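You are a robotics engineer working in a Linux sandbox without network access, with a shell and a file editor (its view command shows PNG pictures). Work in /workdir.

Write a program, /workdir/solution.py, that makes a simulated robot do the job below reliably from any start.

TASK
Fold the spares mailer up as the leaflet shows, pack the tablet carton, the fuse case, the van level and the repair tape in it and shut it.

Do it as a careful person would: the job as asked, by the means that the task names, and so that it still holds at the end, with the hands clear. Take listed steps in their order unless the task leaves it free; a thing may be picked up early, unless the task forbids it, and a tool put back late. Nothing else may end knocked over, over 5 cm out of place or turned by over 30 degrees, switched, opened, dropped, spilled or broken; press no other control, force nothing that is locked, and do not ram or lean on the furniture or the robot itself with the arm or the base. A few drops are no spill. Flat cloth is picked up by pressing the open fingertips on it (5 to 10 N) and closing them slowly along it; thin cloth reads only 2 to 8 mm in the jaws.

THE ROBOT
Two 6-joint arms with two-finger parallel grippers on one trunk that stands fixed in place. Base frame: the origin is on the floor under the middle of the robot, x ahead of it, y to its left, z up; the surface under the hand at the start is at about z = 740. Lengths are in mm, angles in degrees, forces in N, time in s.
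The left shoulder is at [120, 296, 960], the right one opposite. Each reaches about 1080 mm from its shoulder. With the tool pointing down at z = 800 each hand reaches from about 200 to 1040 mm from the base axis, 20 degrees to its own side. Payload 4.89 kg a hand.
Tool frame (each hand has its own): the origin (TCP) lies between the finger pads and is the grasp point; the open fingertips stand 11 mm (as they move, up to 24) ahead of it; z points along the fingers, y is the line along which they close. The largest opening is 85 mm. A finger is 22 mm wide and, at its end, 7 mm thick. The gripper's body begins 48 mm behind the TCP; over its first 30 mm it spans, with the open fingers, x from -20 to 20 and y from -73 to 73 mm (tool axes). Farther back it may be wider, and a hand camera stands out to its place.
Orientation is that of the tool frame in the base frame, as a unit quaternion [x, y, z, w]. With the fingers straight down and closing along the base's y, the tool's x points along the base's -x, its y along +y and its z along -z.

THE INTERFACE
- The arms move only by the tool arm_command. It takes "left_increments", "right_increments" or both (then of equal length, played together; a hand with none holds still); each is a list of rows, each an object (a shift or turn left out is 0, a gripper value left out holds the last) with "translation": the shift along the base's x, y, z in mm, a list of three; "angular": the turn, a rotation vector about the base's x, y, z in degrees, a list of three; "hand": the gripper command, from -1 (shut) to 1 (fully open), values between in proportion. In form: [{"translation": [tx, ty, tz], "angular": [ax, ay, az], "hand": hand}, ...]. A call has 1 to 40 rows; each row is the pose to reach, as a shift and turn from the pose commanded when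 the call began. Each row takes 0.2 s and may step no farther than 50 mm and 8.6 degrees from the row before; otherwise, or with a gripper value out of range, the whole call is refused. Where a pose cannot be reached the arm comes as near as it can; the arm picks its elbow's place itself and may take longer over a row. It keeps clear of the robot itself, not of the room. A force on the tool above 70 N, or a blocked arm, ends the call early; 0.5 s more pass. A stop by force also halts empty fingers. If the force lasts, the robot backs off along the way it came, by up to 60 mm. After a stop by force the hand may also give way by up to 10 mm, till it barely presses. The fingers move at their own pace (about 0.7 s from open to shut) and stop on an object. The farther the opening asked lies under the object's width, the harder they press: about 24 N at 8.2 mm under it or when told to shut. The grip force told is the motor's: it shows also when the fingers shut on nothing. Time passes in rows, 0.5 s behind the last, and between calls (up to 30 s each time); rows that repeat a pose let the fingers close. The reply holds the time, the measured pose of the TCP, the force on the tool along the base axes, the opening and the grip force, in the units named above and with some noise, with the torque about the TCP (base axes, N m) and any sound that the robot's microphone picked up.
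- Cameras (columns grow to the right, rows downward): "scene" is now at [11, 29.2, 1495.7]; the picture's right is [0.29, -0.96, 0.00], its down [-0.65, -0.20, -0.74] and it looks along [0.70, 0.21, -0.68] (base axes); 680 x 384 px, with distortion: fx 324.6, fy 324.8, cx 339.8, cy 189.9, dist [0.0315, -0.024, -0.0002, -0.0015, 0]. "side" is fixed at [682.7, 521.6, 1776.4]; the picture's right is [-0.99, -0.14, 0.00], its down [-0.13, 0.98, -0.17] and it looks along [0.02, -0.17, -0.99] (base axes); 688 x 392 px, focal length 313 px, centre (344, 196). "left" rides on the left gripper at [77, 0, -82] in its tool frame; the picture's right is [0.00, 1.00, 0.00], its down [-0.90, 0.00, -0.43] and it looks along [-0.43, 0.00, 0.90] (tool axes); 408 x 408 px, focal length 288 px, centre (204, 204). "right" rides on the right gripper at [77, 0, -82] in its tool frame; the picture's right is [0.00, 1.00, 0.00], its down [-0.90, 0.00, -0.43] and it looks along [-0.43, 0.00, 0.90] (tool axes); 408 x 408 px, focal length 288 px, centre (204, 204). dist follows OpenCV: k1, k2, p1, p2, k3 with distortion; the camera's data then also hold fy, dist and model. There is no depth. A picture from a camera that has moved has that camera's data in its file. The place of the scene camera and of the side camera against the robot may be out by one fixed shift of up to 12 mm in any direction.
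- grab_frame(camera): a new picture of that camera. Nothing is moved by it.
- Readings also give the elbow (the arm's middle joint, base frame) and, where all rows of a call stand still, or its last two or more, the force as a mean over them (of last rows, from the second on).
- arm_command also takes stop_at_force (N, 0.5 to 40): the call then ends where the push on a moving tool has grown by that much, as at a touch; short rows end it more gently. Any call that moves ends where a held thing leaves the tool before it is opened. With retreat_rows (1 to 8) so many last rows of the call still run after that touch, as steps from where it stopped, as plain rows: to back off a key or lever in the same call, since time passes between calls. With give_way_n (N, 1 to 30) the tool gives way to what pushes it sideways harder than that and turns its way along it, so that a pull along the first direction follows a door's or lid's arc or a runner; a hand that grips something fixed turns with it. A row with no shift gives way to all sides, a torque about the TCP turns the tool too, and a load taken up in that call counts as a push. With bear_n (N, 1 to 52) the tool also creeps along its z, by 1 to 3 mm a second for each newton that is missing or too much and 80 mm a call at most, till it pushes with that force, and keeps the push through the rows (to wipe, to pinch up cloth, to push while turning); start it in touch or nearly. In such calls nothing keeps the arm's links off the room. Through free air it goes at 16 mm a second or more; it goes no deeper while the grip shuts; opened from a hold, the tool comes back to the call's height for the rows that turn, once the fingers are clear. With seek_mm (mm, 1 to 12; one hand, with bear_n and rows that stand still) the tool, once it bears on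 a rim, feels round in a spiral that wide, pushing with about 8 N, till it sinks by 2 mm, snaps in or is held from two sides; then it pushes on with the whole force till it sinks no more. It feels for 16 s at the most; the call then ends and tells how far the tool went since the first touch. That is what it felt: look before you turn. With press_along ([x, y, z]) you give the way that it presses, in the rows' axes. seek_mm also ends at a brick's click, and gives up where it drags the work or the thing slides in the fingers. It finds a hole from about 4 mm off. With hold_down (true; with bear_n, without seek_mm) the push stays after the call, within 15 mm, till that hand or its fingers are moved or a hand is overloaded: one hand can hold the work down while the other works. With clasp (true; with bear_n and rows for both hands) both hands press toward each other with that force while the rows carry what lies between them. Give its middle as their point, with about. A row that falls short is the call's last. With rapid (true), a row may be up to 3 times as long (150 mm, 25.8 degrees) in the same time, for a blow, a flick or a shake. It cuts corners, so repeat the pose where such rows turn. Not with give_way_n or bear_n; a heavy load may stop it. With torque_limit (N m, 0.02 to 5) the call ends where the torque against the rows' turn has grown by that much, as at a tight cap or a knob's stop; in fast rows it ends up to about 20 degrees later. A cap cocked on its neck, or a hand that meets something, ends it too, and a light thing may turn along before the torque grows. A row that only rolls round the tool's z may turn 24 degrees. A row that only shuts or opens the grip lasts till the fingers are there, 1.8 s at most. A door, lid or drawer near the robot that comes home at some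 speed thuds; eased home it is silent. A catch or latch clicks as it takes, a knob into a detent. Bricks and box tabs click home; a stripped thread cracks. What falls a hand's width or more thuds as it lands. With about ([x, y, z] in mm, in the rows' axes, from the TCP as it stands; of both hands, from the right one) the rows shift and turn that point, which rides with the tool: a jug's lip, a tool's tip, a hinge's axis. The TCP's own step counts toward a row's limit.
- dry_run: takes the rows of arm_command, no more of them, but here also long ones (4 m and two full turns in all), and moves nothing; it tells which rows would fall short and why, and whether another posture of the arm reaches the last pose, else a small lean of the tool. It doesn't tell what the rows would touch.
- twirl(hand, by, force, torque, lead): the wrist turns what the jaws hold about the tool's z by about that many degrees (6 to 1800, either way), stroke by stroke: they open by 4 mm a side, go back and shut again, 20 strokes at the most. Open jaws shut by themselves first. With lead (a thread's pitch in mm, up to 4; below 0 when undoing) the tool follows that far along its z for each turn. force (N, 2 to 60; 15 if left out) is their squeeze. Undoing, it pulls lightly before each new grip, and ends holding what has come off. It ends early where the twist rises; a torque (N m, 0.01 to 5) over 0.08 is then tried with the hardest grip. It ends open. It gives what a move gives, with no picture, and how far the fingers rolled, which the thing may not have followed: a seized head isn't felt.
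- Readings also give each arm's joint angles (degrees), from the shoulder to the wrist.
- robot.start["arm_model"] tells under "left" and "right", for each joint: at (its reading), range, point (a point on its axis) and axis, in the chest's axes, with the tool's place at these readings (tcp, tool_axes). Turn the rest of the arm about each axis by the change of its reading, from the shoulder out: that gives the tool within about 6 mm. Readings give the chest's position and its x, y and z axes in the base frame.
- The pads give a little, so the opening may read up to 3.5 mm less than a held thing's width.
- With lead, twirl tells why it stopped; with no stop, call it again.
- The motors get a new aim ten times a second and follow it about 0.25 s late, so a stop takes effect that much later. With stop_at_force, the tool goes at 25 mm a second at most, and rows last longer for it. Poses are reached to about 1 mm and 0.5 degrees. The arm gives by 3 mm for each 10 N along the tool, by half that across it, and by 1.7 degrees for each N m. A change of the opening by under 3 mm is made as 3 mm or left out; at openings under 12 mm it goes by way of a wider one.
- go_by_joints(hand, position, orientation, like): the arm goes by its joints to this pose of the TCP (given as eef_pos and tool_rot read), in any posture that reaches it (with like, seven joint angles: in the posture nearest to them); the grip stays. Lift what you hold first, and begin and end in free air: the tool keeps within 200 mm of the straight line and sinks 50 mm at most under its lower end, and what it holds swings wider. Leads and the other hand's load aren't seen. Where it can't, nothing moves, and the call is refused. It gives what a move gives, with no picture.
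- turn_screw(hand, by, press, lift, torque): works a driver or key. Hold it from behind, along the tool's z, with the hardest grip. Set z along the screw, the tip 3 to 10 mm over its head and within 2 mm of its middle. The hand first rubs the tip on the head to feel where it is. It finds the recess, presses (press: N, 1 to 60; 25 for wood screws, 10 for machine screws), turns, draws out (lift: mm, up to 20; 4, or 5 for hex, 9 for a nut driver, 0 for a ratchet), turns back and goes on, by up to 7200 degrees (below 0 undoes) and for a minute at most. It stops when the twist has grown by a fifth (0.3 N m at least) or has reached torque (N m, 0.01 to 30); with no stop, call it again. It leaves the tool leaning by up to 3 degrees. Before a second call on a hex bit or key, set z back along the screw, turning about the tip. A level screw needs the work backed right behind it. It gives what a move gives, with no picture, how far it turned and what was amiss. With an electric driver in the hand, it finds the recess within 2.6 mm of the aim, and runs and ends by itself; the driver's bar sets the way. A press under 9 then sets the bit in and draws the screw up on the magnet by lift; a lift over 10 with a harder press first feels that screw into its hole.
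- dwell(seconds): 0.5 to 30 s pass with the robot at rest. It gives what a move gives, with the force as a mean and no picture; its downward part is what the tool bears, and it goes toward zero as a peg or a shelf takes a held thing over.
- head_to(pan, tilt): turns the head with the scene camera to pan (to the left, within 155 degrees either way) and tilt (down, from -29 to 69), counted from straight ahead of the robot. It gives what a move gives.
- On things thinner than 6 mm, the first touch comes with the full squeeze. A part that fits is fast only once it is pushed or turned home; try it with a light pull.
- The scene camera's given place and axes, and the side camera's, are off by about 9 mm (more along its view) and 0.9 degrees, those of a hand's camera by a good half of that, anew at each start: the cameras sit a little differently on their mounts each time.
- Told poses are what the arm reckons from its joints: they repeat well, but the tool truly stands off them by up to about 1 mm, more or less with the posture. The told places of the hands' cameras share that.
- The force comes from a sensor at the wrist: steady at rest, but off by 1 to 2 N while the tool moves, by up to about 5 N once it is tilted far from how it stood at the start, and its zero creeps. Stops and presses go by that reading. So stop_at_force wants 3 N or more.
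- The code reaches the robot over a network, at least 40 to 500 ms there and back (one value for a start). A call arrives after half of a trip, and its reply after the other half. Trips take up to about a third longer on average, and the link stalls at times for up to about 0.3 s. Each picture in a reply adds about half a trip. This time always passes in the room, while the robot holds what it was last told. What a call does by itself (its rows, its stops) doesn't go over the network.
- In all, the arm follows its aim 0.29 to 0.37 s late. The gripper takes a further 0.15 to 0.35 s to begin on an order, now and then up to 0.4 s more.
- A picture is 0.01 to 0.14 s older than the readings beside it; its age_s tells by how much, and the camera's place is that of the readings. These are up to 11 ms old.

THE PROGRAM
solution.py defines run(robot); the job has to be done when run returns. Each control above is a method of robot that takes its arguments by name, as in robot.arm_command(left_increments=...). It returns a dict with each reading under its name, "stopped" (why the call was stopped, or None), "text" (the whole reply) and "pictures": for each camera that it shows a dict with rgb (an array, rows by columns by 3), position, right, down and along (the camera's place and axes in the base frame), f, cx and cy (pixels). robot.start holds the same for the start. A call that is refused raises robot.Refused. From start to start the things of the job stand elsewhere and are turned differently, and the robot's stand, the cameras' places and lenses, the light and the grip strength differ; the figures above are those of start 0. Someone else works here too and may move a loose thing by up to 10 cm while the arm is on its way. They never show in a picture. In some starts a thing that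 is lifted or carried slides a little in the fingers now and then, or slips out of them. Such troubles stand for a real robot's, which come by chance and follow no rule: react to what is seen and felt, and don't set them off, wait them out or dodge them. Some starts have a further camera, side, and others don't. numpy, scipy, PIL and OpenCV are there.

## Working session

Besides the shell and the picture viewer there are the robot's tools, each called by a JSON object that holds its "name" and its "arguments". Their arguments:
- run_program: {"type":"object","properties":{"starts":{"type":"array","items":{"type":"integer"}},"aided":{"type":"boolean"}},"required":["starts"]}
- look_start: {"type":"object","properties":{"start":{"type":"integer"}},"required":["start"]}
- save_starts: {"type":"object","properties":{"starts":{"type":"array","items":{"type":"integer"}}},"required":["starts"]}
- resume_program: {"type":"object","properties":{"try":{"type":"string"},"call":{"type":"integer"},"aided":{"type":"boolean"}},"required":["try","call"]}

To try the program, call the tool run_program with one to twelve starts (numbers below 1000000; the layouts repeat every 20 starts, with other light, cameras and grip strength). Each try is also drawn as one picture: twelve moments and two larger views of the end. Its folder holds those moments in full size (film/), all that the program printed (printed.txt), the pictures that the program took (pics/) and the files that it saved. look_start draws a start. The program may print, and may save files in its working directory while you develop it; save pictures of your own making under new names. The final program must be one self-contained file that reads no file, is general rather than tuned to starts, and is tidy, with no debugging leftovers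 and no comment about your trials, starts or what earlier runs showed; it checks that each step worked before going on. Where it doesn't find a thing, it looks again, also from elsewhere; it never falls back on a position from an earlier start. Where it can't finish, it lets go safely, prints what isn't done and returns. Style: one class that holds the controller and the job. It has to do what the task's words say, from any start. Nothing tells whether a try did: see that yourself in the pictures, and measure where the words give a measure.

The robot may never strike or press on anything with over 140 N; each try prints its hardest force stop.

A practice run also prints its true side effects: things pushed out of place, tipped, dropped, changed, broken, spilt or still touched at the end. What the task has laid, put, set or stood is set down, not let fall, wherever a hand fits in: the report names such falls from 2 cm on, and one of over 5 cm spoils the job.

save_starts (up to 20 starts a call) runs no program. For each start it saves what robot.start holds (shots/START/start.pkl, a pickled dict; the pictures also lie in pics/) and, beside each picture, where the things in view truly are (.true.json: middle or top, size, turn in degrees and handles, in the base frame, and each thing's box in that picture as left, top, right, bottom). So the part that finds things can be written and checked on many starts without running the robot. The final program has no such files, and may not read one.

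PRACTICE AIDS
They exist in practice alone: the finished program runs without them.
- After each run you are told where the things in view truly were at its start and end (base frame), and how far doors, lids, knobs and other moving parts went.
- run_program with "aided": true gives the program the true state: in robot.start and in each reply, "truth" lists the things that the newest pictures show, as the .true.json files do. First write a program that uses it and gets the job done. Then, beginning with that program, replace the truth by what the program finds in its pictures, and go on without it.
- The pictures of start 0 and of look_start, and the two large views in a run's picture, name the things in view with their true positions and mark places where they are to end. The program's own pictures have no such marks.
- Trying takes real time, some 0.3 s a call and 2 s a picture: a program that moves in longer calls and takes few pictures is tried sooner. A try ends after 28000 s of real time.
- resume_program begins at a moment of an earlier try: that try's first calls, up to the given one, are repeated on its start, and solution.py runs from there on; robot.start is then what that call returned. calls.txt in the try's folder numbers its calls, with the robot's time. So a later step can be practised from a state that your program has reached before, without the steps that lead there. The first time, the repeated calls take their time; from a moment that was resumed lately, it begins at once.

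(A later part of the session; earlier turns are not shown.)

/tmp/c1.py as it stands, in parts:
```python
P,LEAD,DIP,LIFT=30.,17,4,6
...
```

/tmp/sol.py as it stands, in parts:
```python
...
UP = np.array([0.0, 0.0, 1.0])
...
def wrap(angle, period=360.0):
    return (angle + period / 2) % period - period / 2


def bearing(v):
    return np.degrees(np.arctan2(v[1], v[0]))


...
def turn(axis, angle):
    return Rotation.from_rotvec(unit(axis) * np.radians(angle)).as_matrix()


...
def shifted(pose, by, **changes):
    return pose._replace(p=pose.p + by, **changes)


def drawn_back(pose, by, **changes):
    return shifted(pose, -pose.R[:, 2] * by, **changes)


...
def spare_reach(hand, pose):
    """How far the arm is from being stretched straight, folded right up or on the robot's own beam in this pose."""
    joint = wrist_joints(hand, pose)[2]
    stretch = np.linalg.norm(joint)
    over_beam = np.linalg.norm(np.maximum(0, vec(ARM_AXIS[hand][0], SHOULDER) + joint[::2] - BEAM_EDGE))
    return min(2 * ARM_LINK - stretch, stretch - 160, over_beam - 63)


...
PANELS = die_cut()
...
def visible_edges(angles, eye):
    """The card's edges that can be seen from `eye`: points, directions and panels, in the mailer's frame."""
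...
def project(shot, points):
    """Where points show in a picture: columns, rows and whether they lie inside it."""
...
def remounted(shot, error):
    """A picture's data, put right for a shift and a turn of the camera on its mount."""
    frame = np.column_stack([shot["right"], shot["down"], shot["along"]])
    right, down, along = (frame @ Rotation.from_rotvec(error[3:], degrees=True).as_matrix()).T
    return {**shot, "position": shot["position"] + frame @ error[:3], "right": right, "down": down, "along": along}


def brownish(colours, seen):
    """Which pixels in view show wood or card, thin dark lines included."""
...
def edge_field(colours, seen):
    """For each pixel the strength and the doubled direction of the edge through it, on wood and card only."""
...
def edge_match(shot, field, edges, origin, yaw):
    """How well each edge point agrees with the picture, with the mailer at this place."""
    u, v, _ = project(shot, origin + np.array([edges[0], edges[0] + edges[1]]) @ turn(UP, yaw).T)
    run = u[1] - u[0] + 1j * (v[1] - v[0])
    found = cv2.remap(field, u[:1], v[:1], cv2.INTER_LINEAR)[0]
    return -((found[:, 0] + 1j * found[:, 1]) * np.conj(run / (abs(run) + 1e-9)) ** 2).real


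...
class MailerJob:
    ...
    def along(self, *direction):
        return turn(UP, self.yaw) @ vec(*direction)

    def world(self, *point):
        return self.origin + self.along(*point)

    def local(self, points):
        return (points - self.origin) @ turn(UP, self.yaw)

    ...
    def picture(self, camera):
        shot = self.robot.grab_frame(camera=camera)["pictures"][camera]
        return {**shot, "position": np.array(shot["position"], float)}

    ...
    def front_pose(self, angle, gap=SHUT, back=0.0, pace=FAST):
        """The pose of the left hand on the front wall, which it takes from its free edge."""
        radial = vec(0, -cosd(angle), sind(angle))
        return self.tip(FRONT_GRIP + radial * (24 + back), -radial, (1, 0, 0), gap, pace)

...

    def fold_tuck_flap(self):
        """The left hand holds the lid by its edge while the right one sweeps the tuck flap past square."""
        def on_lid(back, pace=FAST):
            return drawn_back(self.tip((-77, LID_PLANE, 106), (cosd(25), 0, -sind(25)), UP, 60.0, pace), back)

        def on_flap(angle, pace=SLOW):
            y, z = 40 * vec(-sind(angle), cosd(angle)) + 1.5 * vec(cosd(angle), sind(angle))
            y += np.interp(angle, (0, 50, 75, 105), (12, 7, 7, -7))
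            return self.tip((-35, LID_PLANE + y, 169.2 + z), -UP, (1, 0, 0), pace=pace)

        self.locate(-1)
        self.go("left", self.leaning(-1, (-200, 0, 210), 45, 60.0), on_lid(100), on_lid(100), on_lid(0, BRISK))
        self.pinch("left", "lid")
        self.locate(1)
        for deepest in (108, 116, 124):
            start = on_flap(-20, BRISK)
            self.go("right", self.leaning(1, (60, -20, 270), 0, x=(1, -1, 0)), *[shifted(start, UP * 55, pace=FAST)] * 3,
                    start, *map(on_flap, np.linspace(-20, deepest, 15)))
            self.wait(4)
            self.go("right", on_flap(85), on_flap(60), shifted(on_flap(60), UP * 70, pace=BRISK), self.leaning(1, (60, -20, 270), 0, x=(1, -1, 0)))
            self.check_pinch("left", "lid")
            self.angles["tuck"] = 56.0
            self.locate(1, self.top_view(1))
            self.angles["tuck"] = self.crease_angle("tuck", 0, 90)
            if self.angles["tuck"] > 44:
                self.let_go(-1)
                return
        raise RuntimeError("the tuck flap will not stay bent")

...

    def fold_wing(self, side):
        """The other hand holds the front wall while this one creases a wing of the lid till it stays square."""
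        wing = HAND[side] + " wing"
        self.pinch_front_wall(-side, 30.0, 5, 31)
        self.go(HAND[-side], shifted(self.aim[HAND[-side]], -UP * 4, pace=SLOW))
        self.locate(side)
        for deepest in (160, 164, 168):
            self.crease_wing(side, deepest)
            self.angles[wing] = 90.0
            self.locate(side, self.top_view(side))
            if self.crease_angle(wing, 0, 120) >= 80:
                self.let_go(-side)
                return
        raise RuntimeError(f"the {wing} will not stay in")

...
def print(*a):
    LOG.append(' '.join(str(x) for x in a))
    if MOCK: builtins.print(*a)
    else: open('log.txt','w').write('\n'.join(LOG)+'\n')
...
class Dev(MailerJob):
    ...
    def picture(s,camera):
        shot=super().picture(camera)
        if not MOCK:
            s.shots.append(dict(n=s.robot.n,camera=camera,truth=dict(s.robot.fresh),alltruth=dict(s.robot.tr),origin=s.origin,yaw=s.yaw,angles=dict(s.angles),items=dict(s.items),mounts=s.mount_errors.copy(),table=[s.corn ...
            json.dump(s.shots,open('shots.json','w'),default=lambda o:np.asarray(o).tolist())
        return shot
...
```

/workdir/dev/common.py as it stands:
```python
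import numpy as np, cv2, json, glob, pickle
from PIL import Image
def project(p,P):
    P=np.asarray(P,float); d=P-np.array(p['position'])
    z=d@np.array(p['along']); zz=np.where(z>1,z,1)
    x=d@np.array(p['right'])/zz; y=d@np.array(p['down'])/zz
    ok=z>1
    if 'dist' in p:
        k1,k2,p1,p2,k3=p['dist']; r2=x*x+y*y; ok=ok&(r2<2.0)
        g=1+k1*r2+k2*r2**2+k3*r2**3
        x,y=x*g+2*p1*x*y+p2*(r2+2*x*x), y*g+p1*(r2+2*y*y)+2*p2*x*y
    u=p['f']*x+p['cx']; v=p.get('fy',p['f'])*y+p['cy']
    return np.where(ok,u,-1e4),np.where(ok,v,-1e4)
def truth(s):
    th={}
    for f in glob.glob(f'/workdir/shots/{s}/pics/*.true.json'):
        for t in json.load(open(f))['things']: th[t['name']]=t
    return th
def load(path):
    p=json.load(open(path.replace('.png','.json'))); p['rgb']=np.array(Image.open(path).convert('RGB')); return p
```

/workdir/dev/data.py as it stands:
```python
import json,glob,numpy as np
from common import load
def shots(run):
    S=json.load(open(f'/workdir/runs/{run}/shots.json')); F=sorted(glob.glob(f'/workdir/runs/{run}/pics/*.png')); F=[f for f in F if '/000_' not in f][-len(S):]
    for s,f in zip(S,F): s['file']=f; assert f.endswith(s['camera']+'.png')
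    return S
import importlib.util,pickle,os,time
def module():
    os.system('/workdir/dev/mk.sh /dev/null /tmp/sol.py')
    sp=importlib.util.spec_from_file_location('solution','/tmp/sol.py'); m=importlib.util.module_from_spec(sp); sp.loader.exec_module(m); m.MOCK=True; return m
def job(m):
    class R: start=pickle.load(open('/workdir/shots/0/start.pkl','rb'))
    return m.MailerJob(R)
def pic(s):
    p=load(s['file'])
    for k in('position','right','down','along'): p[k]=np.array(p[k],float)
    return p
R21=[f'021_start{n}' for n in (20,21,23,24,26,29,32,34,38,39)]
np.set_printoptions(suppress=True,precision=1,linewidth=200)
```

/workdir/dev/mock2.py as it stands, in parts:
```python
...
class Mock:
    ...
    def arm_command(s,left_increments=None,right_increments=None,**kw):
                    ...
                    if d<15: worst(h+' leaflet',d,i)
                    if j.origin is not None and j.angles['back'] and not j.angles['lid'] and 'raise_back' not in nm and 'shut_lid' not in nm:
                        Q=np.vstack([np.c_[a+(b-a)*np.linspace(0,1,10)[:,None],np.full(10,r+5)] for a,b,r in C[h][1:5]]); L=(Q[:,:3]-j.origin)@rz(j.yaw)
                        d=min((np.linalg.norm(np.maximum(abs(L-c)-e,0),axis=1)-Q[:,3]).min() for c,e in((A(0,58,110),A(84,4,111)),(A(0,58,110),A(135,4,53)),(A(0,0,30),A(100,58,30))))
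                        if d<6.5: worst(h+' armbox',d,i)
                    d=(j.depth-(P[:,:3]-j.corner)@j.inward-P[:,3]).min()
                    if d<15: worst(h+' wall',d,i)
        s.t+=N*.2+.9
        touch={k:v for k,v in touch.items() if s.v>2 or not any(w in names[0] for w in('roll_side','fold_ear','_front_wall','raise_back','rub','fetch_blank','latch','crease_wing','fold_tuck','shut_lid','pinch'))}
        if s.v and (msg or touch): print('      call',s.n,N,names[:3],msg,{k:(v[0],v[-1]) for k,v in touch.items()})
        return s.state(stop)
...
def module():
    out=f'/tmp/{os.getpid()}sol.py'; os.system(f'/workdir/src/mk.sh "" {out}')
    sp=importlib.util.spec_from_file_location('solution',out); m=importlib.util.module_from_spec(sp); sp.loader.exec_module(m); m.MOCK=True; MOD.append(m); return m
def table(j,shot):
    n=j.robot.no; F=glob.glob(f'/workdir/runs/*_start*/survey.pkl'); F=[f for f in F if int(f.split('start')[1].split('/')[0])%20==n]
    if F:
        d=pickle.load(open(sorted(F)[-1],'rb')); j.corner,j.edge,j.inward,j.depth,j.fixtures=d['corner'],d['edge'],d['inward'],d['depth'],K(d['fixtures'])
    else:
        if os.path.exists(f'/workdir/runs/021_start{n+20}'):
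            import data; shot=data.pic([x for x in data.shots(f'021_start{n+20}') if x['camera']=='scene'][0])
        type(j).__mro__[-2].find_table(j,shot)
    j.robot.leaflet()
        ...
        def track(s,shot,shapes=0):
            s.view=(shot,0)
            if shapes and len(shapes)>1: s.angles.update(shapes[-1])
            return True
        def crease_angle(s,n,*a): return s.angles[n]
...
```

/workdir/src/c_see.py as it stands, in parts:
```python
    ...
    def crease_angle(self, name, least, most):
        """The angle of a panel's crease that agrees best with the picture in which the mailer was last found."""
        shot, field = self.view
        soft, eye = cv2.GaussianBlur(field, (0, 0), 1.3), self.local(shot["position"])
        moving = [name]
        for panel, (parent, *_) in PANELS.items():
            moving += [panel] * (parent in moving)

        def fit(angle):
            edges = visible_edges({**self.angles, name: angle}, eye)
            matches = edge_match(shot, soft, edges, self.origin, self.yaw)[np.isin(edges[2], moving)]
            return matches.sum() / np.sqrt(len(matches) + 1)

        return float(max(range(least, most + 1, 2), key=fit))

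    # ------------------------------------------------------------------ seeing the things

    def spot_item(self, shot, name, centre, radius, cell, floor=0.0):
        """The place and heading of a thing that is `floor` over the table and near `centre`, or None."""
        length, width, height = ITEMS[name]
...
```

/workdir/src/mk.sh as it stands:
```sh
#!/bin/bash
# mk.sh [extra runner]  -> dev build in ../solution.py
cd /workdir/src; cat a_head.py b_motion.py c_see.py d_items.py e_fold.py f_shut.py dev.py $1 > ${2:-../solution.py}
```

{"name": "resume_program", "arguments": {"try": "028_start84", "call": 81, "aided": true}}

```text
start 84: the program ran to its end; ended at 158 s after 25 calls; force stops 0; side effects: spares front is still touched; picture: runs/030_start84/film.png
truly, at the start (base frame, mm): spares mailer middle [779.0, 151.0, 741.0], turned -173.0 degrees; tablet carton middle [1025.0, -16.0, 749.0], turned 1.0 degrees; spares mailer inside top [779.0, 147.0, 743.0], turned -173.0 degrees; fuse case middle [1059.0, 198.0, 749.0], turned 129.0 degrees; van level middle [467.0, 126.0, 748.0], turned -37.0 degrees; repair tape middle [583.0, -121.0, 749.0], turned -21.0 degrees; leaflet middle [740.0, -310.0, 873.0], turned -178.0 degrees; spares mailer right front ear middle [649.0, 220.0, 741.0], turned to -0.0 degrees (shut 90.0, open 0.0); spares mailer tuck flap middle [810.0, -96.0, 741.0], turned to -0.0 degrees (shut 90.0, open 0.0); spares mailer right lid wing middle [692.0, -31.0, 741.0], turned to 0.0 degrees (shut 90.0, open 0.0); spares mailer front wall middle [768.0, 236.0, 741.0], turned to 0.0 degrees (shut 90.0, open 0.0); spares mailer right outer wall middle [652.0, 136.0, 741.0], turned to -0.0 degrees (shut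 90.0, open 0.0); spares mailer right wall top middle [620.0, 132.0, 741.0], turned to 0.0 degrees (shut 90.0, open 0.0); spares mailer right inner wall middle [588.0, 128.0, 741.0], turned to 0.0 degrees (shut 90.0, open 0.0); spares mailer lid middle [800.0, -17.0, 741.0], turned to -0.0 degrees (shut 90.0, open 0.0); spares mailer right back ear middle [670.0, 53.0, 741.0], turned to 0.0 degrees (shut 90.0, open 0.0)
truly, at the end (base frame, mm): spares mailer middle [790.0, 220.0, 741.0], turned -172.0 degrees; tablet carton middle [1025.0, -16.0, 749.0], turned 1.0 degrees; spares mailer inside top [791.0, 216.0, 743.0], turned -172.0 degrees; fuse case middle [1059.0, 198.0, 749.0], turned 129.0 degrees; van level middle [261.0, -21.0, 748.0], turned -66.0 degrees; repair tape middle [583.0, -121.0, 749.0], turned -21.0 degrees; spares mailer front wall middle [782.0, 276.0, 770.0], turned to 89.6 degrees (shut 90.0, open 0.0); spares mailer left front ear middle [900.0, 293.0, 769.0], turned to 0.0 degrees (shut 90.0, open 0.0); spares mailer left outer wall middle [916.0, 238.0, 742.0], turned to 0.2 degrees (shut 90.0, open 0.0); spares mailer left wall top middle [948.0, 242.0, 742.0], turned to -0.0 degrees (shut 90.0, open 0.0); spares mailer back wall middle [802.0, 135.0, 741.0], turned to 0.0 degrees (shut 90.0, open 0.0); spares mailer right front ear middle [663.0, 259.0, 769.0], turned to 0.0 degrees (shut 90.0, open 0.0); spares mailer left back ear middle [921.0, 153.0, 742.0], turned to 0.2 degrees (shut 90.0, open 0.0); spares mailer left inner wall middle [980.0, 247.0, 742.0], turned to -0.0 degrees (shut 90.0, open 0.0); spares mailer right outer wall middle [664.0, 201.0, 742.0], turned to 0.0 degrees (shut 90.0, open 0.0); spares mailer right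 wall top middle [632.0, 197.0, 742.0], turned to 0.0 degrees (shut 90.0, open 0.0)
truly, parts that move: spares mailer right front ear turns from 90 (shut) to 0 (open) degrees: -0 at the start, -0 to -0 on the way, 0 at the end; spares mailer tuck flap turns from 90 (shut) to 0 (open) degrees: -0 at the start, -0 to -0 on the way, -0 at the end; spares mailer right lid wing turns from 90 (shut) to 0 (open) degrees: 0 at the start, 0 to 0 on the way, 0 at the end; spares mailer front wall turns from 90 (shut) to 0 (open) degrees: 0 at the start, 0 to 89.6 on the way, 89.6 at the end; spares mailer right outer wall turns from 90 (shut) to 0 (open) degrees: -0 at the start, -0 to -0 on the way, 0 at the end; spares mailer right wall top turns from 90 (shut) to 0 (open) degrees: 0 at the start, 0 to 0 on the way, 0 at the end; spares mailer right inner wall turns from 90 (shut) to 0 (open) degrees: 0 at the start, 0 to 0 on the way, 0 at the end; spares mailer lid turns from 90 (shut) to 0 (open) degrees: -0 at the start, -0 to -0 on the way, 0 at the end
```

```bash
cd /workdir/dev; cat ../runs/030_start84/log.txt | cut -c1-200
```

```text
3 t138 track l True 0.27 moved 11 off [-0.2  1.4] 0.1 tilt 0 
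7 t144 low off [ -0.2 -15.6] 0.1 tilt 0   | L [-1.  2.  2.] 85.2 R [ 0. -1.  0.] 85.2
10 t146 60 off [-0.3 -9.6] 0.1 tilt 1   | L [-1.  2.  2.] 60.1 R [ 0. -0. -0.] 85.2
13 t148 30 off [0.2 1.5] -0.9 tilt 4   | L [-0.  2.  2.] 30.0 R [ 0. -0. -0.] 85.2
14 t150 pinch['left', 'front wall']   | L [-1.  1.  4.] 3.2 R [ 0. -0. -0.] 85.2
16 t150 pinched off [-0.8  1.6] 0.1 tilt 4 front=25 back=4  | L [-1.  1.  4.] 3.2 R [ 0. -0. -0.] 85.2
19 t154 60 off [-0.8  1.6] 0.1 tilt 3 front=56 back=3  | L [0. 2. 2.] 2.9 R [ 0. -0. -0.] 85.2
22 t156 90 off [-0.9  0.6] 0.1 tilt 3 front=87 back=3  | L [0. 1. 0.] 2.9 R [ 0. -0. -0.] 85.2
25 t158 down off [-0.9  0.6] 0.1 tilt 0 front=90  | L [1. 1. 2.] 2.9 R [ 0. -0. -0.] 85.2
```

```bash
cd /workdir/dev; cat > /tmp/k5.py <<'E'
import sys; sys.path.insert(0,'/workdir/dev')
from mock2 import *
m=module()
np.set_printoptions(linewidth=220)
for n in (0,4):
    r=Mock(n,0); j=type('J',(m.MailerJob,),{})(r); r.job=j; table(j,j.picture('scene'))
    print(n,j.corner,m.bearing(j.edge),j.corner@j.inward)
    square=m.bearing(j.edge)-180
    for P,LEAD,DIP in((30,17,4),(36,20,13)):
        print(P); U=range(100,800,50); print('      ',list(U))
        for skew in(-30,-20,-10,0,10,20,30,40):
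            o=[]
            for u in U:
                j.yaw=square+skew; g=j.corner+j.edge*u-j.inward*12; j.origin=g-j.along(-35,-56.5-LEAD,0)
                low=m.shifted(j.front_pose(P),-m.UP*DIP)
                o.append(min(m.spare_reach('left',m.drawn_back(low,b)) for b in(0,45)))
            print('%4d'%skew,np.array(o).astype(int))
for n in range(20):
    r=Mock(n,0); j=type('J',(m.MailerJob,),{})(r); r.job=j; table(j,j.picture('scene'))
    M=r.T['spares mailer']; j.origin=A(*M['centre'][:2],740); j.yaw=M['yaw']; g=j.world(*m.FRONT_GRIP)
    print(n,j.corner[:2].astype(int),m.bearing(j.edge),int(j.corner@j.inward),'u',int((g-j.corner)@j.edge),'ucentre',int((j.origin-j.corner)@j.edge),'v',int((g-j.corner)@j.inward),'skew',int(m.wrap(j.yaw-m.bearing(j.edge)+180)))
E
python3 /tmp/k5.py
```

```text
0 [215.2  57.8 740. ] 44.5 109.61829972389862
30
       [100, 150, 200, 250, 300, 350, 400, 450, 500, 550, 600, 650, 700, 750]
 -30 [-139  -94  -48   -1   46   95  124  149  177  207  237  249  199  149]
 -20 [-101 -138 -105  -53   -4   44   88  109  134  161  191  222  254  204]
 -10 [ -65  -94 -130 -115  -62   -9   41   69   90  116  145  175  204  234]
   0 [ -41  -53  -87 -128 -124  -68  -15   30   47   72  101  128  156  186]
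  10 [ -63  -49  -41  -78 -127 -113  -60   -7    8   35   60   85  114  145]
  20 [-63 -63 -59 -46 -64 -93 -67 -33 -18   8  26  54  85 118]
  30 [-58 -63 -63 -63 -59 -55 -53 -51 -27 -15   7  38  71 106]
  40 [-46 -56 -62 -63 -63 -63 -62 -49 -34 -23   4  37  71 106]
36
       [100, 150, 200, 250, 300, 350, 400, 450, 500, 550, 600, 650, 700, 750]
 -30 [-142 -100  -53   -8   37   85  128  153  180  210  240  265  215  165]
 -20 [ -89 -142 -110  -60   -9   40   88  114  140  168  198  229  261  215]
 -10 [ -62  -85 -140 -117  -64  -13   37   77  100  127  156  187  218  248]
   0 [ -40  -57  -73 -143 -117  -63  -11   39   63   89  119  147  175  206]
  10 [ -46  -38  -52  -69 -127  -96  -47    2   31   58   85  111  139  170]
  20 [-42 -45 -39 -47 -85 -88 -58 -16   9  35  56  83 113 145]
  30 [-36 -41 -43 -49 -57 -61 -46 -24  -1  16  39  68  99 132]
  40 [-25 -34 -40 -43 -43 -42 -40 -24  -7   9  35  65  97 130]
4 [197. 281. 740.] 0.0 -281.0
30
       [100, 150, 200, 250, 300, 350, 400, 450, 500, 550, 600, 650, 700, 750]
 -30 [ 124  175  225  271  304  255  205  156  107   57    8  -41  -90 -140]
 -20 [ 89 138 187 230 274 298 250 201 152 103  54   5 -43 -93]
 -10 [ 50  98 146 189 230 274 298 251 202 154 105  57   8 -40]
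   0 [  8  55 102 148 184 225 269 304 257 209 161 113  64  15]
  10 [-36   9  54 100 140 175 217 261 307 266 218 169 119  70]
  20 [-86 -40   4  50  95 125 164 208 252 298 260 209 158 108]
  30 [-147  -93  -46   -2   41   76  116  154  199  248  289  237  186  135]
  40 [-108 -153 -103  -62  -10   33   68  110  160  212  265  257  205  155]
36
       [100, 150, 200, 250, 300, 350, 400, 450, 500, 550, 600, 650, 700, 750]
 -30 [ 102  153  203  253  303  278  228  179  129   79   30  -19  -69 -118]
 -20 [ 68 118 167 217 266 312 270 221 172 122  73  24 -25 -74]
 -10 [ 30  79 128 177 226 269 314 267 218 170 121  71  22 -26]
   0 [ -9  38  86 134 183 224 267 313 269 220 171 122  73  23]
  10 [-52  -5  41  89 138 179 220 265 312 270 220 170 120  70]
  20 [-100  -52   -4   44   92  134  174  220  265  308  257  206  155  105]
  30 [-144 -101  -51   -7   41   91  133  174  219  267  285  234  183  132]
  40 [ -96 -154 -108  -59   -3   53   93  135  183  234  285  254  203  152]
0 [215  57] 44.5 109 u 624 ucentre 625 v 62 skew 32
1 [232  56] 45.5 126 u 646 ucentre 615 v 68 skew 4
2 [206  52] 44.5 107 u 644 ucentre 604 v 67 skew -5
3 [206  43] 44.5 113 u 508 ucentre 517 v 143 skew 39
4 [197 281] 0.0 -281 u 609 ucentre 582 v 69 skew 7
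5 [226  51] 45.5 126 u 615 ucentre 562 v 101 skew -21
6 [194 291] -1.0 -294 u 627 ucentre 601 v 66 skew 9
7 [210  53] 44.5 109 u 611 ucentre 597 v 92 skew 19
8 [219  52] 45.5 120 u 650 ucentre 608 v 161 skew -7
9 [198 293] -1.0 -296 u 633 ucentre 579 v 112 skew -23
10 [234  70] 45.0 115 u 575 ucentre 571 v 133 skew 29
11 [226  56] 45.5 122 u 604 ucentre 599 v 68 skew 27
12 [280 -85] 44.5 257 u 639 ucentre 600 v 69 skew -4
13 [207  66] 45.0 99 u 619 ucentre 591 v 66 skew 6
14 [262  96] 45.0 117 u 666 ucentre 617 v 235 skew -101
15 [224  46] 45.0 125 u 633 ucentre 602 v 68 skew 4
16 [232  63] 44.5 117 u 646 ucentre 623 v 114 skew 11
17 [220  56] 45.0 115 u 660 ucentre 630 v 85 skew 5
18 [231  54] 44.0 121 u 585 ucentre 529 v 150 skew -26
19 [227  60] 45.0 117 u 555 ucentre 552 v 68 skew 29
```

```bash
cd /workdir/dev; cat > /tmp/k6.py <<'E'
import sys; sys.path.insert(0,'/workdir/dev')
from mock2 import *
import data,cv2
from scipy import ndimage
m=module()
def field2(colours,seen):
    logs = np.log(cv2.GaussianBlur(colours, (0, 0), 0.7) + 12)
    tint = cv2.GaussianBlur(logs[..., 1] - logs[..., 2], (0, 0), 1)
    field = sum((cv2.Sobel(layer, -1, 1, 0) + 1j * cv2.Sobel(layer, -1, 0, 1)) ** 2 for layer in (logs.mean(2), 1.5 * tint))
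    b=m.brownish(colours,seen); inner = ndimage.binary_erosion(b, iterations=3); usable=ndimage.binary_dilation(b,iterations=3)
    field = usable * field / (abs(field) + 4 * np.median(abs(field[inner])) + 1e-9)
    field = np.dstack([field.real, field.imag]).astype("f4")
    return (field - cv2.GaussianBlur(field, (0, 0), 12)) * usable[..., None]
for run in sorted(os.listdir('/workdir/runs')):
    if run<'022' or not os.path.exists(f'/workdir/runs/{run}/shots.json'): continue
    try: S=data.shots(run)
    except AssertionError: continue
    for s in S:
        if s['camera']=='scene' or not s['origin'] or 'spares mailer' not in s['truth']: continue
        c=s['caller']; T=s['truth']; names=[]
        if 'fetch_blank' in c and s['angles']['front'] and 'line_up' not in c or 'fold_ear' in c and s['camera']=='right' and not s['angles']['back']: names=[('front',0,100)]
        for k in s['angles']:
            if k in T and s['angles'][k] and s['angles'][k]!=90 and 'ear' in k and 'fold_ear' in c and k.startswith(s['camera']): names.append((k,0,110))
            if k in T and s['angles'][k] and 'wing' in k and 'fold_wing' in c and k.startswith(s['camera']): names.append((k,0,120))
            if k in T and s['angles'][k] and k=='tuck' and 'fold_tuck_flap' in c: names.append((k,0,90))
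            if k in T and s['angles'][k] and k=='lid': names.append((k,60,94))
        names=[n for n in names if n[0] in T]
        if not names: continue
        j=data.job(m); j.angles=dict(s['angles']); M=T['spares mailer']; j.origin=A(*M['centre'][:2],740); j.yaw=M['yaw']
        shot=m.remounted(data.pic(s),A(s['mounts'][s['camera']]))
        ok=j.track(shot); o=[]
        for n in names:
            j.view=(shot,m.edge_field(shot['rgb'].astype('f4'),np.ones((408,408),bool))); a=j.crease_angle(*n)
            j.view=(shot,field2(shot['rgb'].astype('f4'),np.ones((408,408),bool))); b=j.crease_angle(*n)
            o.append('%s true %.0f old %.0f new %.0f'%(n[0],T[n[0]]['now'],a,b))
        print(run,s['n'],ok,' | '.join(o))
E
python3 /tmp/k6.py
```

```text
025_start60 109 True front true 97 old 76 new 78
025_start60 116 True front true 92 old 74 new 74 | right front ear true 102 old 102 new 102
025_start60 150 True left front ear true 96 old 96 new 96
025_start60 344 True left wing true 92 old 74 new 74
025_start60 379 True lid true 53 old 84 new 84
025_start60 382 True lid true 53 old 94 new 94
025_start62 109 True front true 96 old 76 new 76
025_start62 116 True front true 92 old 74 new 74 | right front ear true 98 old 98 new 98
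025_start62 181 True left front ear true 96 old 96 new 96
025_start62 372 True left wing true 89 old 88 new 88
025_start62 407 True lid true 52 old 94 new 94
025_start62 410 True lid true 52 old 94 new 94
025_start62 413 True lid true 52 old 92 new 92
025_start62 425 True lid true 54 old 60 new 60
025_start62 428 True lid true 54 old 90 new 60
025_start62 440 True lid true 54 old 60 new 60
025_start69 135 True front true 98 old 76 new 76
025_start69 142 True front true 92 old 92 new 92 | right front ear true 101 old 102 new 102
025_start69 177 True left front ear true 96 old 98 new 98
025_start69 366 True left wing true 86 old 86 new 86
025_start69 402 True lid true 53 old 90 new 94
026_start62 15 True tuck true 58 old 58 new 58
026_start62 40 True left wing true 92 old 92 new 92
026_start62 73 True lid true 91 old 92 new 92
026_start62 76 True lid true 91 old 90 new 90
026_start62 79 True lid true 91 old 92 new 92
026_start62 83 True lid true 91 old 92 new 92
026_start62 86 True lid true 91 old 92 new 92
028_start83 139 True front true 5 old 70 new 70
028_start83 148 True front true 5 old 76 new 0
028_start83 157 True front true 5 old 78 new 6
028_start84 92 True front true 12 old 84 new 20
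028_start84 101 True front true 12 old 90 new 14
028_start84 110 True front true 12 old 92 new 18
028_start86 135 True front true -1 old 82 new 82
028_start86 144 True front true -1 old 90 new 12
028_start86 153 True front true -1 old 90 new 90
028_start90 118 True front true 14 old 70 new 70
028_start90 127 True front true 14 old 78 new 14
028_start90 136 True front true 14 old 78 new 78
028_start94 150 True front true 20 old 24 new 24
028_start99 108 False front true 15 old 14 new 14
028_start99 111 True front true 15 old 16 new 16
028_start99 117 True front true 15 old 76 new 76
028_start99 126 True front true 15 old 76 new 18
028_start99 135 True front true 15 old 78 new 78
```

```bash
cd /workdir/dev; cat > /tmp/k7.py <<'E'
exec(open('/tmp/k6.py').read().split('for run in')[0])
from PIL import Image
ims=[]
for run,n,name in (('028_start83',139,'front'),('028_start86',135,'front'),('028_start90',136,'front'),('028_start99',117,'front'),('025_start60',116,'front'),('025_start60',344,'left wing')):
    s=[x for x in data.shots(run) if x['n']==n and x['camera']!='scene'][0]; T=s['truth']
    j=data.job(m); j.angles=dict(s['angles']); M=T['spares mailer']; j.origin=A(*M['centre'][:2],740); j.yaw=M['yaw']
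    shot=m.remounted(data.pic(s),A(s['mounts'][s['camera']])); j.track(shot)
    f=field2(shot['rgb'].astype('f4'),np.ones((408,408),bool)); j.view=(shot,f); a=j.crease_angle(name,0,110)
    im=cv2.resize(shot['rgb'],None,fx=1.5,fy=1.5,interpolation=cv2.INTER_CUBIC)
    for ang,col in((a,(255,0,0)),(T[name]['now'],(0,255,0))):
        e=m.visible_edges({**j.angles,name:ang},j.local(shot['position'])); k=np.array([name in x for x in e[2]])
        u,v,_=m.project(shot,j.origin+e[0][k]@m.turn(m.UP,j.yaw).T)
        for x,y in zip(u,v): cv2.circle(im,(int(1.5*x+.75),int(1.5*y+.75)),0,col,-1)
    ims.append(im)
Image.fromarray(np.vstack([np.hstack(ims[:3]),np.hstack(ims[3:])])).save('/tmp/m.png')
E
python3 /tmp/k7.py
```

```text
(no output)
```

View /tmp/m.png

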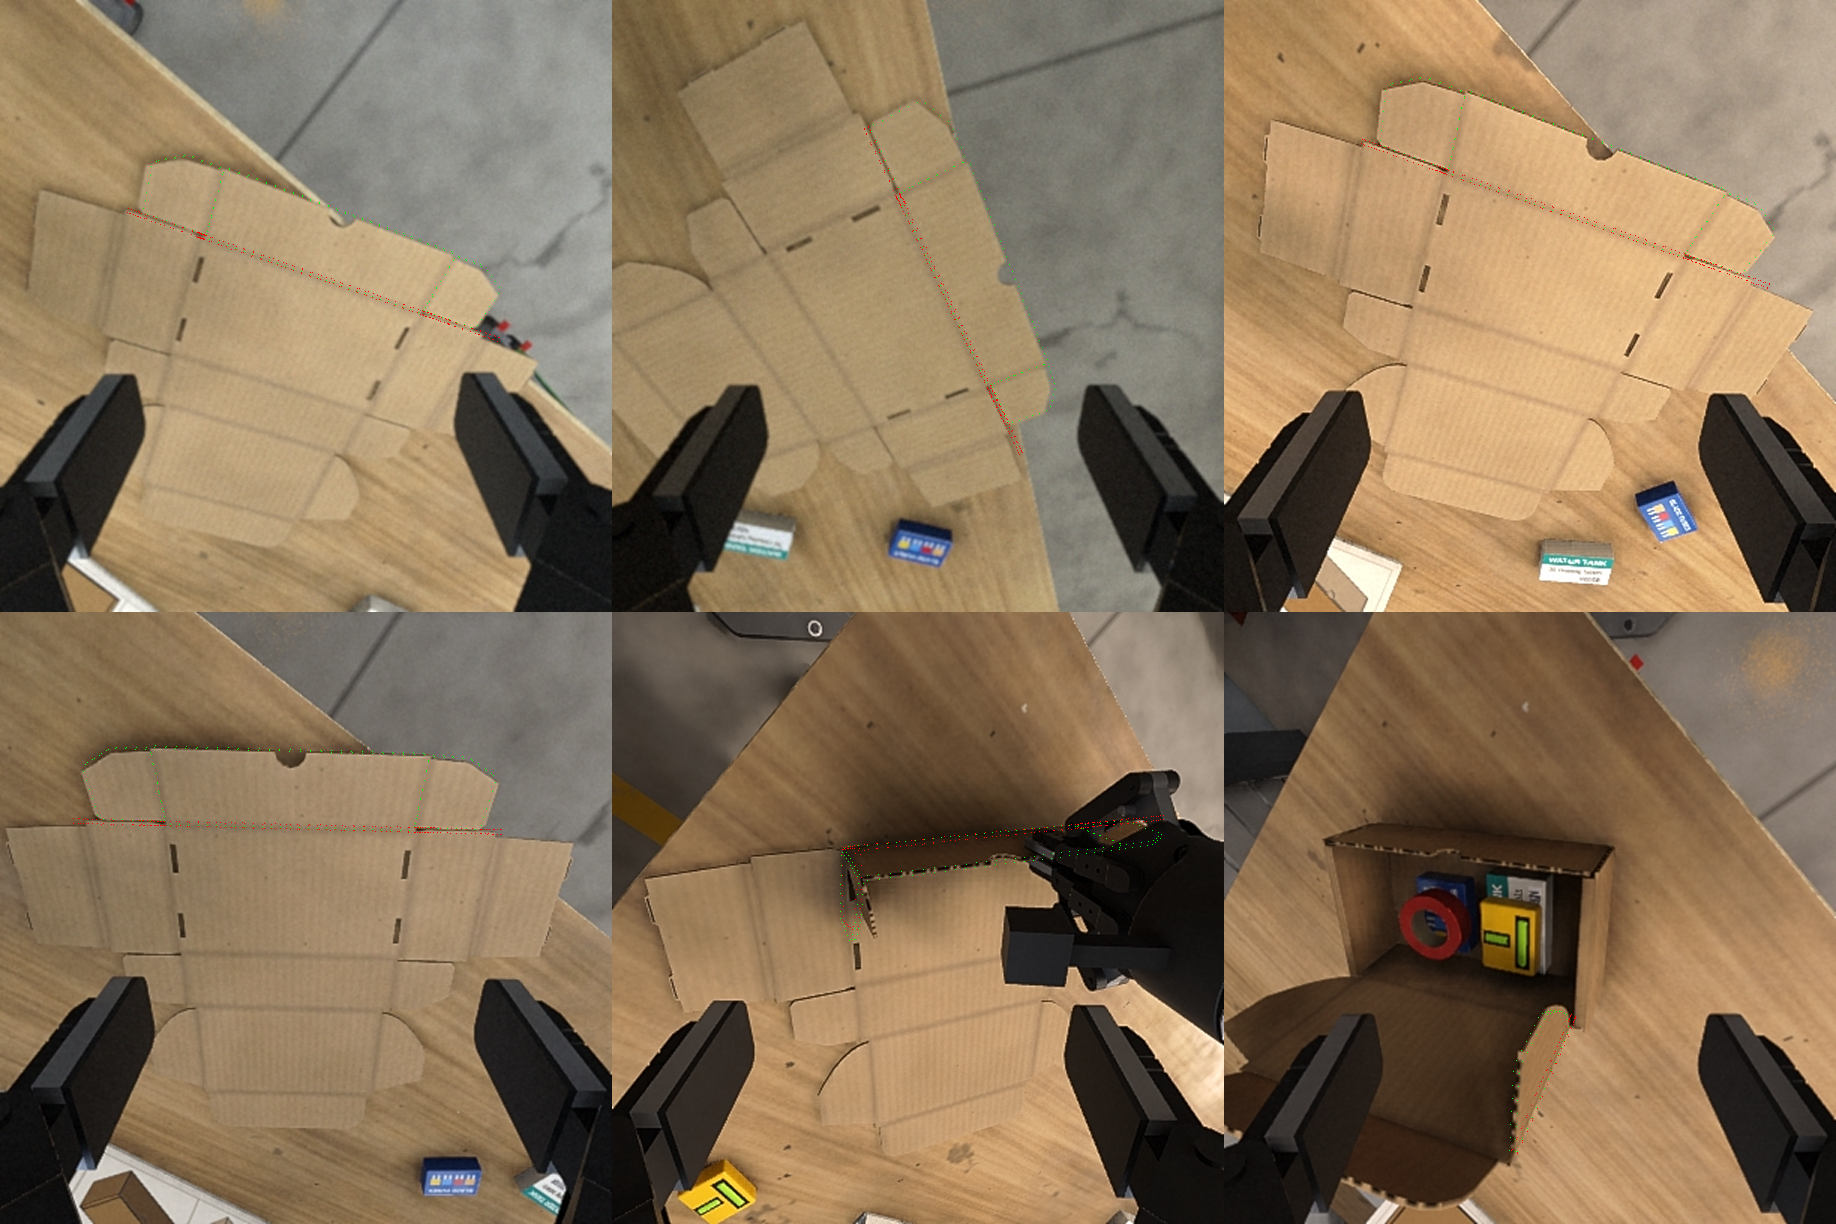

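```bash
cd /workdir/src; python3 - <<'E'
s=open('c_see.py').read()
old=s[s.index("        def fit(angle):\n            edges = visible_edges({**self.angles, name: angle}, eye)"):s.index("        return float(max(range(least, most + 1, 2), key=fit))")]
new='''        def fit(angle):
            points, directions, owners = visible_edges({**self.angles, name: angle}, eye)
            edges = points[np.isin(owners, moving)], directions[np.isin(owners, moving)]
            if not len(edges[0]):
                return 0.0
            # The edges of a panel that is seen edge on fall together, and count only once.
            pixels = np.column_stack(project(shot, self.origin + edges[0] @ turn(UP, self.yaw).T)[:2])
            weights = 1 / cKDTree(pixels).query_ball_point(pixels, 4, return_length=True)
            return edge_match(shot, soft, edges, self.origin, self.yaw) @ weights / np.sqrt(weights.sum() + 1)

'''
s=s.replace(old,new); open('c_see.py','w').write(s)
E
python3 /tmp/k6.py
```

```text
025_start60 109 True front true 97 old 96 new 96
025_start60 116 True front true 92 old 92 new 92 | right front ear true 102 old 102 new 102
025_start60 150 True left front ear true 96 old 96 new 96
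025_start60 344 True left wing true 92 old 94 new 94
025_start60 379 True lid true 53 old 88 new 94
025_start60 382 True lid true 53 old 94 new 88
025_start62 109 True front true 96 old 94 new 94
025_start62 116 True front true 92 old 92 new 92 | right front ear true 98 old 98 new 98
025_start62 181 True left front ear true 96 old 96 new 96
025_start62 372 True left wing true 89 old 88 new 88
025_start62 407 True lid true 52 old 94 new 94
025_start62 410 True lid true 52 old 94 new 94
025_start62 413 True lid true 52 old 94 new 94
025_start62 425 True lid true 54 old 78 new 78
025_start62 428 True lid true 54 old 82 new 82
025_start62 440 True lid true 54 old 84 new 84
025_start69 135 True front true 98 old 98 new 98
025_start69 142 True front true 92 old 92 new 92 | right front ear true 101 old 0 new 0
025_start69 177 True left front ear true 96 old 0 new 0
025_start69 366 True left wing true 86 old 86 new 86
025_start69 402 True lid true 53 old 92 new 92
026_start62 15 True tuck true 58 old 58 new 58
026_start62 40 True left wing true 92 old 90 new 90
026_start62 73 True lid true 91 old 88 new 88
026_start62 76 True lid true 91 old 88 new 88
026_start62 79 True lid true 91 old 88 new 88
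026_start62 83 True lid true 91 old 90 new 90
026_start62 86 True lid true 91 old 88 new 88
028_start83 139 True front true 5 old 12 new 10
028_start83 148 True front true 5 old 2 new 2
028_start83 157 True front true 5 old 12 new 8
028_start84 92 True front true 12 old 26 new 20
028_start84 101 True front true 12 old 24 new 10
028_start84 110 True front true 12 old 30 new 20
028_start86 135 True front true -1 old 22 new 16
028_start86 144 True front true -1 old 26 new 2
028_start86 153 True front true -1 old 32 new 0
028_start90 118 True front true 14 old 16 new 16
028_start90 127 True front true 14 old 16 new 14
028_start90 136 True front true 14 old 20 new 18
028_start94 150 True front true 20 old 24 new 24
028_start99 108 False front true 15 old 14 new 14
028_start99 111 True front true 15 old 16 new 16
028_start99 117 True front true 15 old 18 new 18
028_start99 126 True front true 15 old 18 new 18
028_start99 135 True front true 15 old 18 new 18
```

```bash
cd /workdir/dev; cat > /tmp/k8.py <<'E'
exec(open('/tmp/k6.py').read().split('for run in')[0])
def curves(j,shot,fields,name,least,most):
    eye=j.local(shot['position']); moving=[name]
    for panel,(parent,*_) in m.PANELS.items(): moving+=[panel]*(parent in moving)
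    out={}; angs=list(range(least,most+1,2)); softs=[cv2.GaussianBlur(f,(0,0),1.3) for f in fields]
    for a in angs:
        e=m.visible_edges({**j.angles,name:a},eye); mv=np.isin(e[2],moving)
        px=np.column_stack(m.project(shot,j.origin+e[0]@m.turn(m.UP,j.yaw).T)[:2]); w=1/K(px).query_ball_point(px,4,return_length=True)
        for fi,soft in enumerate(softs):
            x=m.edge_match(shot,soft,e,j.origin,j.yaw)
            V={'old':x[mv].sum()/np.sqrt(mv.sum()+1),'mv':x[mv]@w[mv]/np.sqrt(w[mv].sum()+1),'c0':x@w,'c.1':(x-.1)@w,'c.2':(x-.2)@w,'all':x@w/np.sqrt(w.sum())}
            for k,v in V.items(): out.setdefault((fi,k),[]).append(v)
    return {k:angs[int(np.argmax(v))] for k,v in out.items()}
first=1
for run in sorted(os.listdir('/workdir/runs')):
    if run<'022' or not os.path.exists(f'/workdir/runs/{run}/shots.json'): continue
    try: S=data.shots(run)
    except AssertionError: continue
    for s in S:
        if s['camera']=='scene' or not s['origin'] or 'spares mailer' not in s['truth']: continue
        c=s['caller']; T=s['truth']; names=[]
        if 'fetch_blank' in c and s['angles']['front'] and 'line_up' not in c or 'fold_ear' in c and s['camera']=='right' and not s['angles']['back']: names=[('front',0,100)]
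        for k in s['angles']:
            if k in T and 'ear' in k and 'fold_ear' in c and k.startswith(s['camera']) and s['angles'][k]!=90 and ('back' in k)==bool(s['angles']['back']): names.append((k,0,110))
            if k in T and 'wing' in k and ('fold_wing' in c) and k.startswith(s['camera']): names.append((k,0,120))
            if k in T and k=='tuck' and 'fold_tuck_flap' in c: names.append((k,0,90))
            if k in T and s['angles'][k] and k=='lid' and T[k]['now']>60: names.append((k,60,94))
        names=[n for n in names if n[0] in T]
        if not names: continue
        j=data.job(m); j.angles=dict(s['angles']); M=T['spares mailer']; j.origin=A(*M['centre'][:2],740); j.yaw=M['yaw']
        shot=m.remounted(data.pic(s),A(s['mounts'][s['camera']]))
        ok=j.track(shot); rgb=shot['rgb'].astype('f4'); on=np.ones((408,408),bool)
        for n in names:
            r=curves(j,shot,(m.edge_field(rgb,on),field2(rgb,on)),*n); t=T[n[0]]['now']
            if first: print(list(r)); first=0
            print(run[2:].replace('start',''),'%3d %-16s %3.0f'%(s['n'],n[0],t),' '.join('%4.0f'%(v-t) for v in r.values()))
E
python3 /tmp/k8.py
```

```text
[(0, 'old'), (0, 'mv'), (0, 'c0'), (0, 'c.1'), (0, 'c.2'), (0, 'all'), (1, 'old'), (1, 'mv'), (1, 'c0'), (1, 'c.1'), (1, 'c.2'), (1, 'all')]
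5_60 109 front             97  -21  -19    1    1  -19    1  -19  -19   -1   -1  -19   -1
5_60 109 right front ear   -1   81   81    5    1    1    1   81   81    5    1    1    1
5_60 116 front             92  -18    0    0    0    0    0  -18    0    0    0    0    0
5_60 116 right front ear  102    0    0    0    0    0    0    0    0    0    0    0    0
5_60 143 left front ear    -1    1    1    3    3    1    3    1    1    3    3    1    3
5_60 150 left front ear    96   -0   -0   -0   -0   -0   -0   -0   -0   -0   -0   -0   -0
5_60 306 tuck               0   12   18   18   10   10   10   12   10   14   10   10   10
5_60 311 tuck               0   56   18   16   10   10   10   18   18   18    6    6    6
5_60 323 right wing         0    6    4    4    4    4    4    6    4    4    4    4    4
5_60 344 left wing         92  -18    2    2    2    2    2  -18    2    2    2    2    2
5_62 109 front             96  -20   -2   -2   -2  -20   -2  -20   -2   -2   -2  -20   -2
5_62 109 right front ear   -1    1    1    5    1    1    1    1    1    5    1    1    1
5_62 116 front             92  -18    0    0    0  -18    0  -18  -52   -2   -2  -18   -2
5_62 116 right front ear   98    0    0    0    0    0    0    0    0    0    0    0    0
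5_62 174 left front ear    -1    1    1    5    5    1    5    1    1    5    5    1    5
5_62 181 left front ear    96    0    0    0    0    0    0    0    0    0    0    0    0
5_62 333 tuck               0   58   58   58   58   58   58   12   22   22   10   10   10
5_62 338 tuck               0    4    4    4    4   56    4    2    2    2    2    2    2
5_62 350 right wing         1    3    3    3    3    3    3    3    3    3    3    3    3
5_62 372 left wing         89   -1   -1   -1   -1   -1   -1   -1   -1   -1   -1   -1   -1
5_69 135 front             98  -22   -0   -0   -0   -0   -0  -22   -0   -0   -0   -0   -0
5_69 135 right front ear   -1    1    1    3    1    1    3    1    1    3    1    1    3
5_69 142 front             92   -0   -0   -0   -0   -0   -0   -0   -0   -0   -0   -0   -0
5_69 142 right front ear  101    1    1    1    1    1    1    1    1    1    1    1    1
5_69 170 left front ear    -1    1    1    3    1    1    3    1    1    3    1    1    1
5_69 177 left front ear    96    2    2    2    2  -16    2    2    2    2    2  -16    2
5_69 327 tuck               0   14    6   20    6    6    6   14   18   18    6    6    6
5_69 332 tuck               0   26   26   26    2   60    2   24   24   24    4    4    4
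5_69 344 right wing         0   10   10   10   10   10   10   10   10   10   10   10   10
5_69 366 left wing         86   -0   -0   -0   -0   -0   -0   -0   -0   -0   -0   -0   -0
6_62   3 tuck               0   58   58   20   58   60   58   12   22   22   12   10   12
6_62   8 tuck               0   56    4    4    4   56    4    4    4    4    4    4    4
6_62  15 tuck              58   -0   -0   -0   -0   -0   -0   -0   -0   -0   -0   -2   -0
6_62  21 right wing         1    3    3    3    3    3    3    3    3    3    3    3    3
6_62  40 left wing         92    0   -2   -2   -2   -2   -2    0   -2   -2   -2   -2   -2
6_62  73 lid               91    1    1    1    1    3    1    1    1    1    1    1    1
6_62  76 lid               91   -1   -1    1    1    1    1   -1   -1    1    1    1    1
6_62  79 lid               91    1    1    1    1    1    1    1    1    1    1    1    1
6_62  83 lid               91    1    1    1    1    1    1    1    1    1    1    1    1
6_62  86 lid               91    1    1    1    1    1    1    1    1    1    1    1    1
8_83 139 front              5   65    7    7    7    7    7   65    5    5    5    5    5
8_83 148 front              5   71   -3   -3   -3   -3   -3   -5   -3   -3   -3   -3   -3
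8_83 157 front              5   73    7    5    5    7    7    1    3    3    3    3    3
8_84  92 front             12   72   14   14   14   72   14    8    8    8    8    8    8
8_84 101 front             12   78   78   12   12   78   12    2   -2   -6   -6   -2   -2
8_84 110 front             12   80   78   18   18   78   18    6  -10  -10  -10  -10  -10
8_86 135 front             -1   83   23   23   25   83   25   83   17   17   17   17   17
8_86 144 front             -1   91   27   27   27   89   27   13    1    1    1    1    1
8_86 153 front             -1   91   91   33   33   91   33   91    1    1    1    1    1
8_90 118 front             14   56    2    2    2    2    2   56    2    2    2    2    2
8_90 127 front             14   64    2    2    2    2    2    0    0    0    0    0    0
8_90 136 front             14   64    6    6    6    6    6   64    4    4    4    4    4
8_94 150 front             20    4    4    4    4    4    4    4    4    4    4    4    4
8_99 108 front             15   -1   -1   -1   -1   -1   -1   -1   -1   -1   -1   -1   -1
8_99 111 front             15    1    1    1    1    1    1    1    1    1    1    1    1
8_99 117 front             15   61    3    3    3    3    3   61    3    3    3    3    3
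8_99 126 front             15   61    3    3    3    3    3    3    3    3    3    3    3
8_99 135 front             15   63    3    3    3    3    3   63    3    3    3    3    3
```

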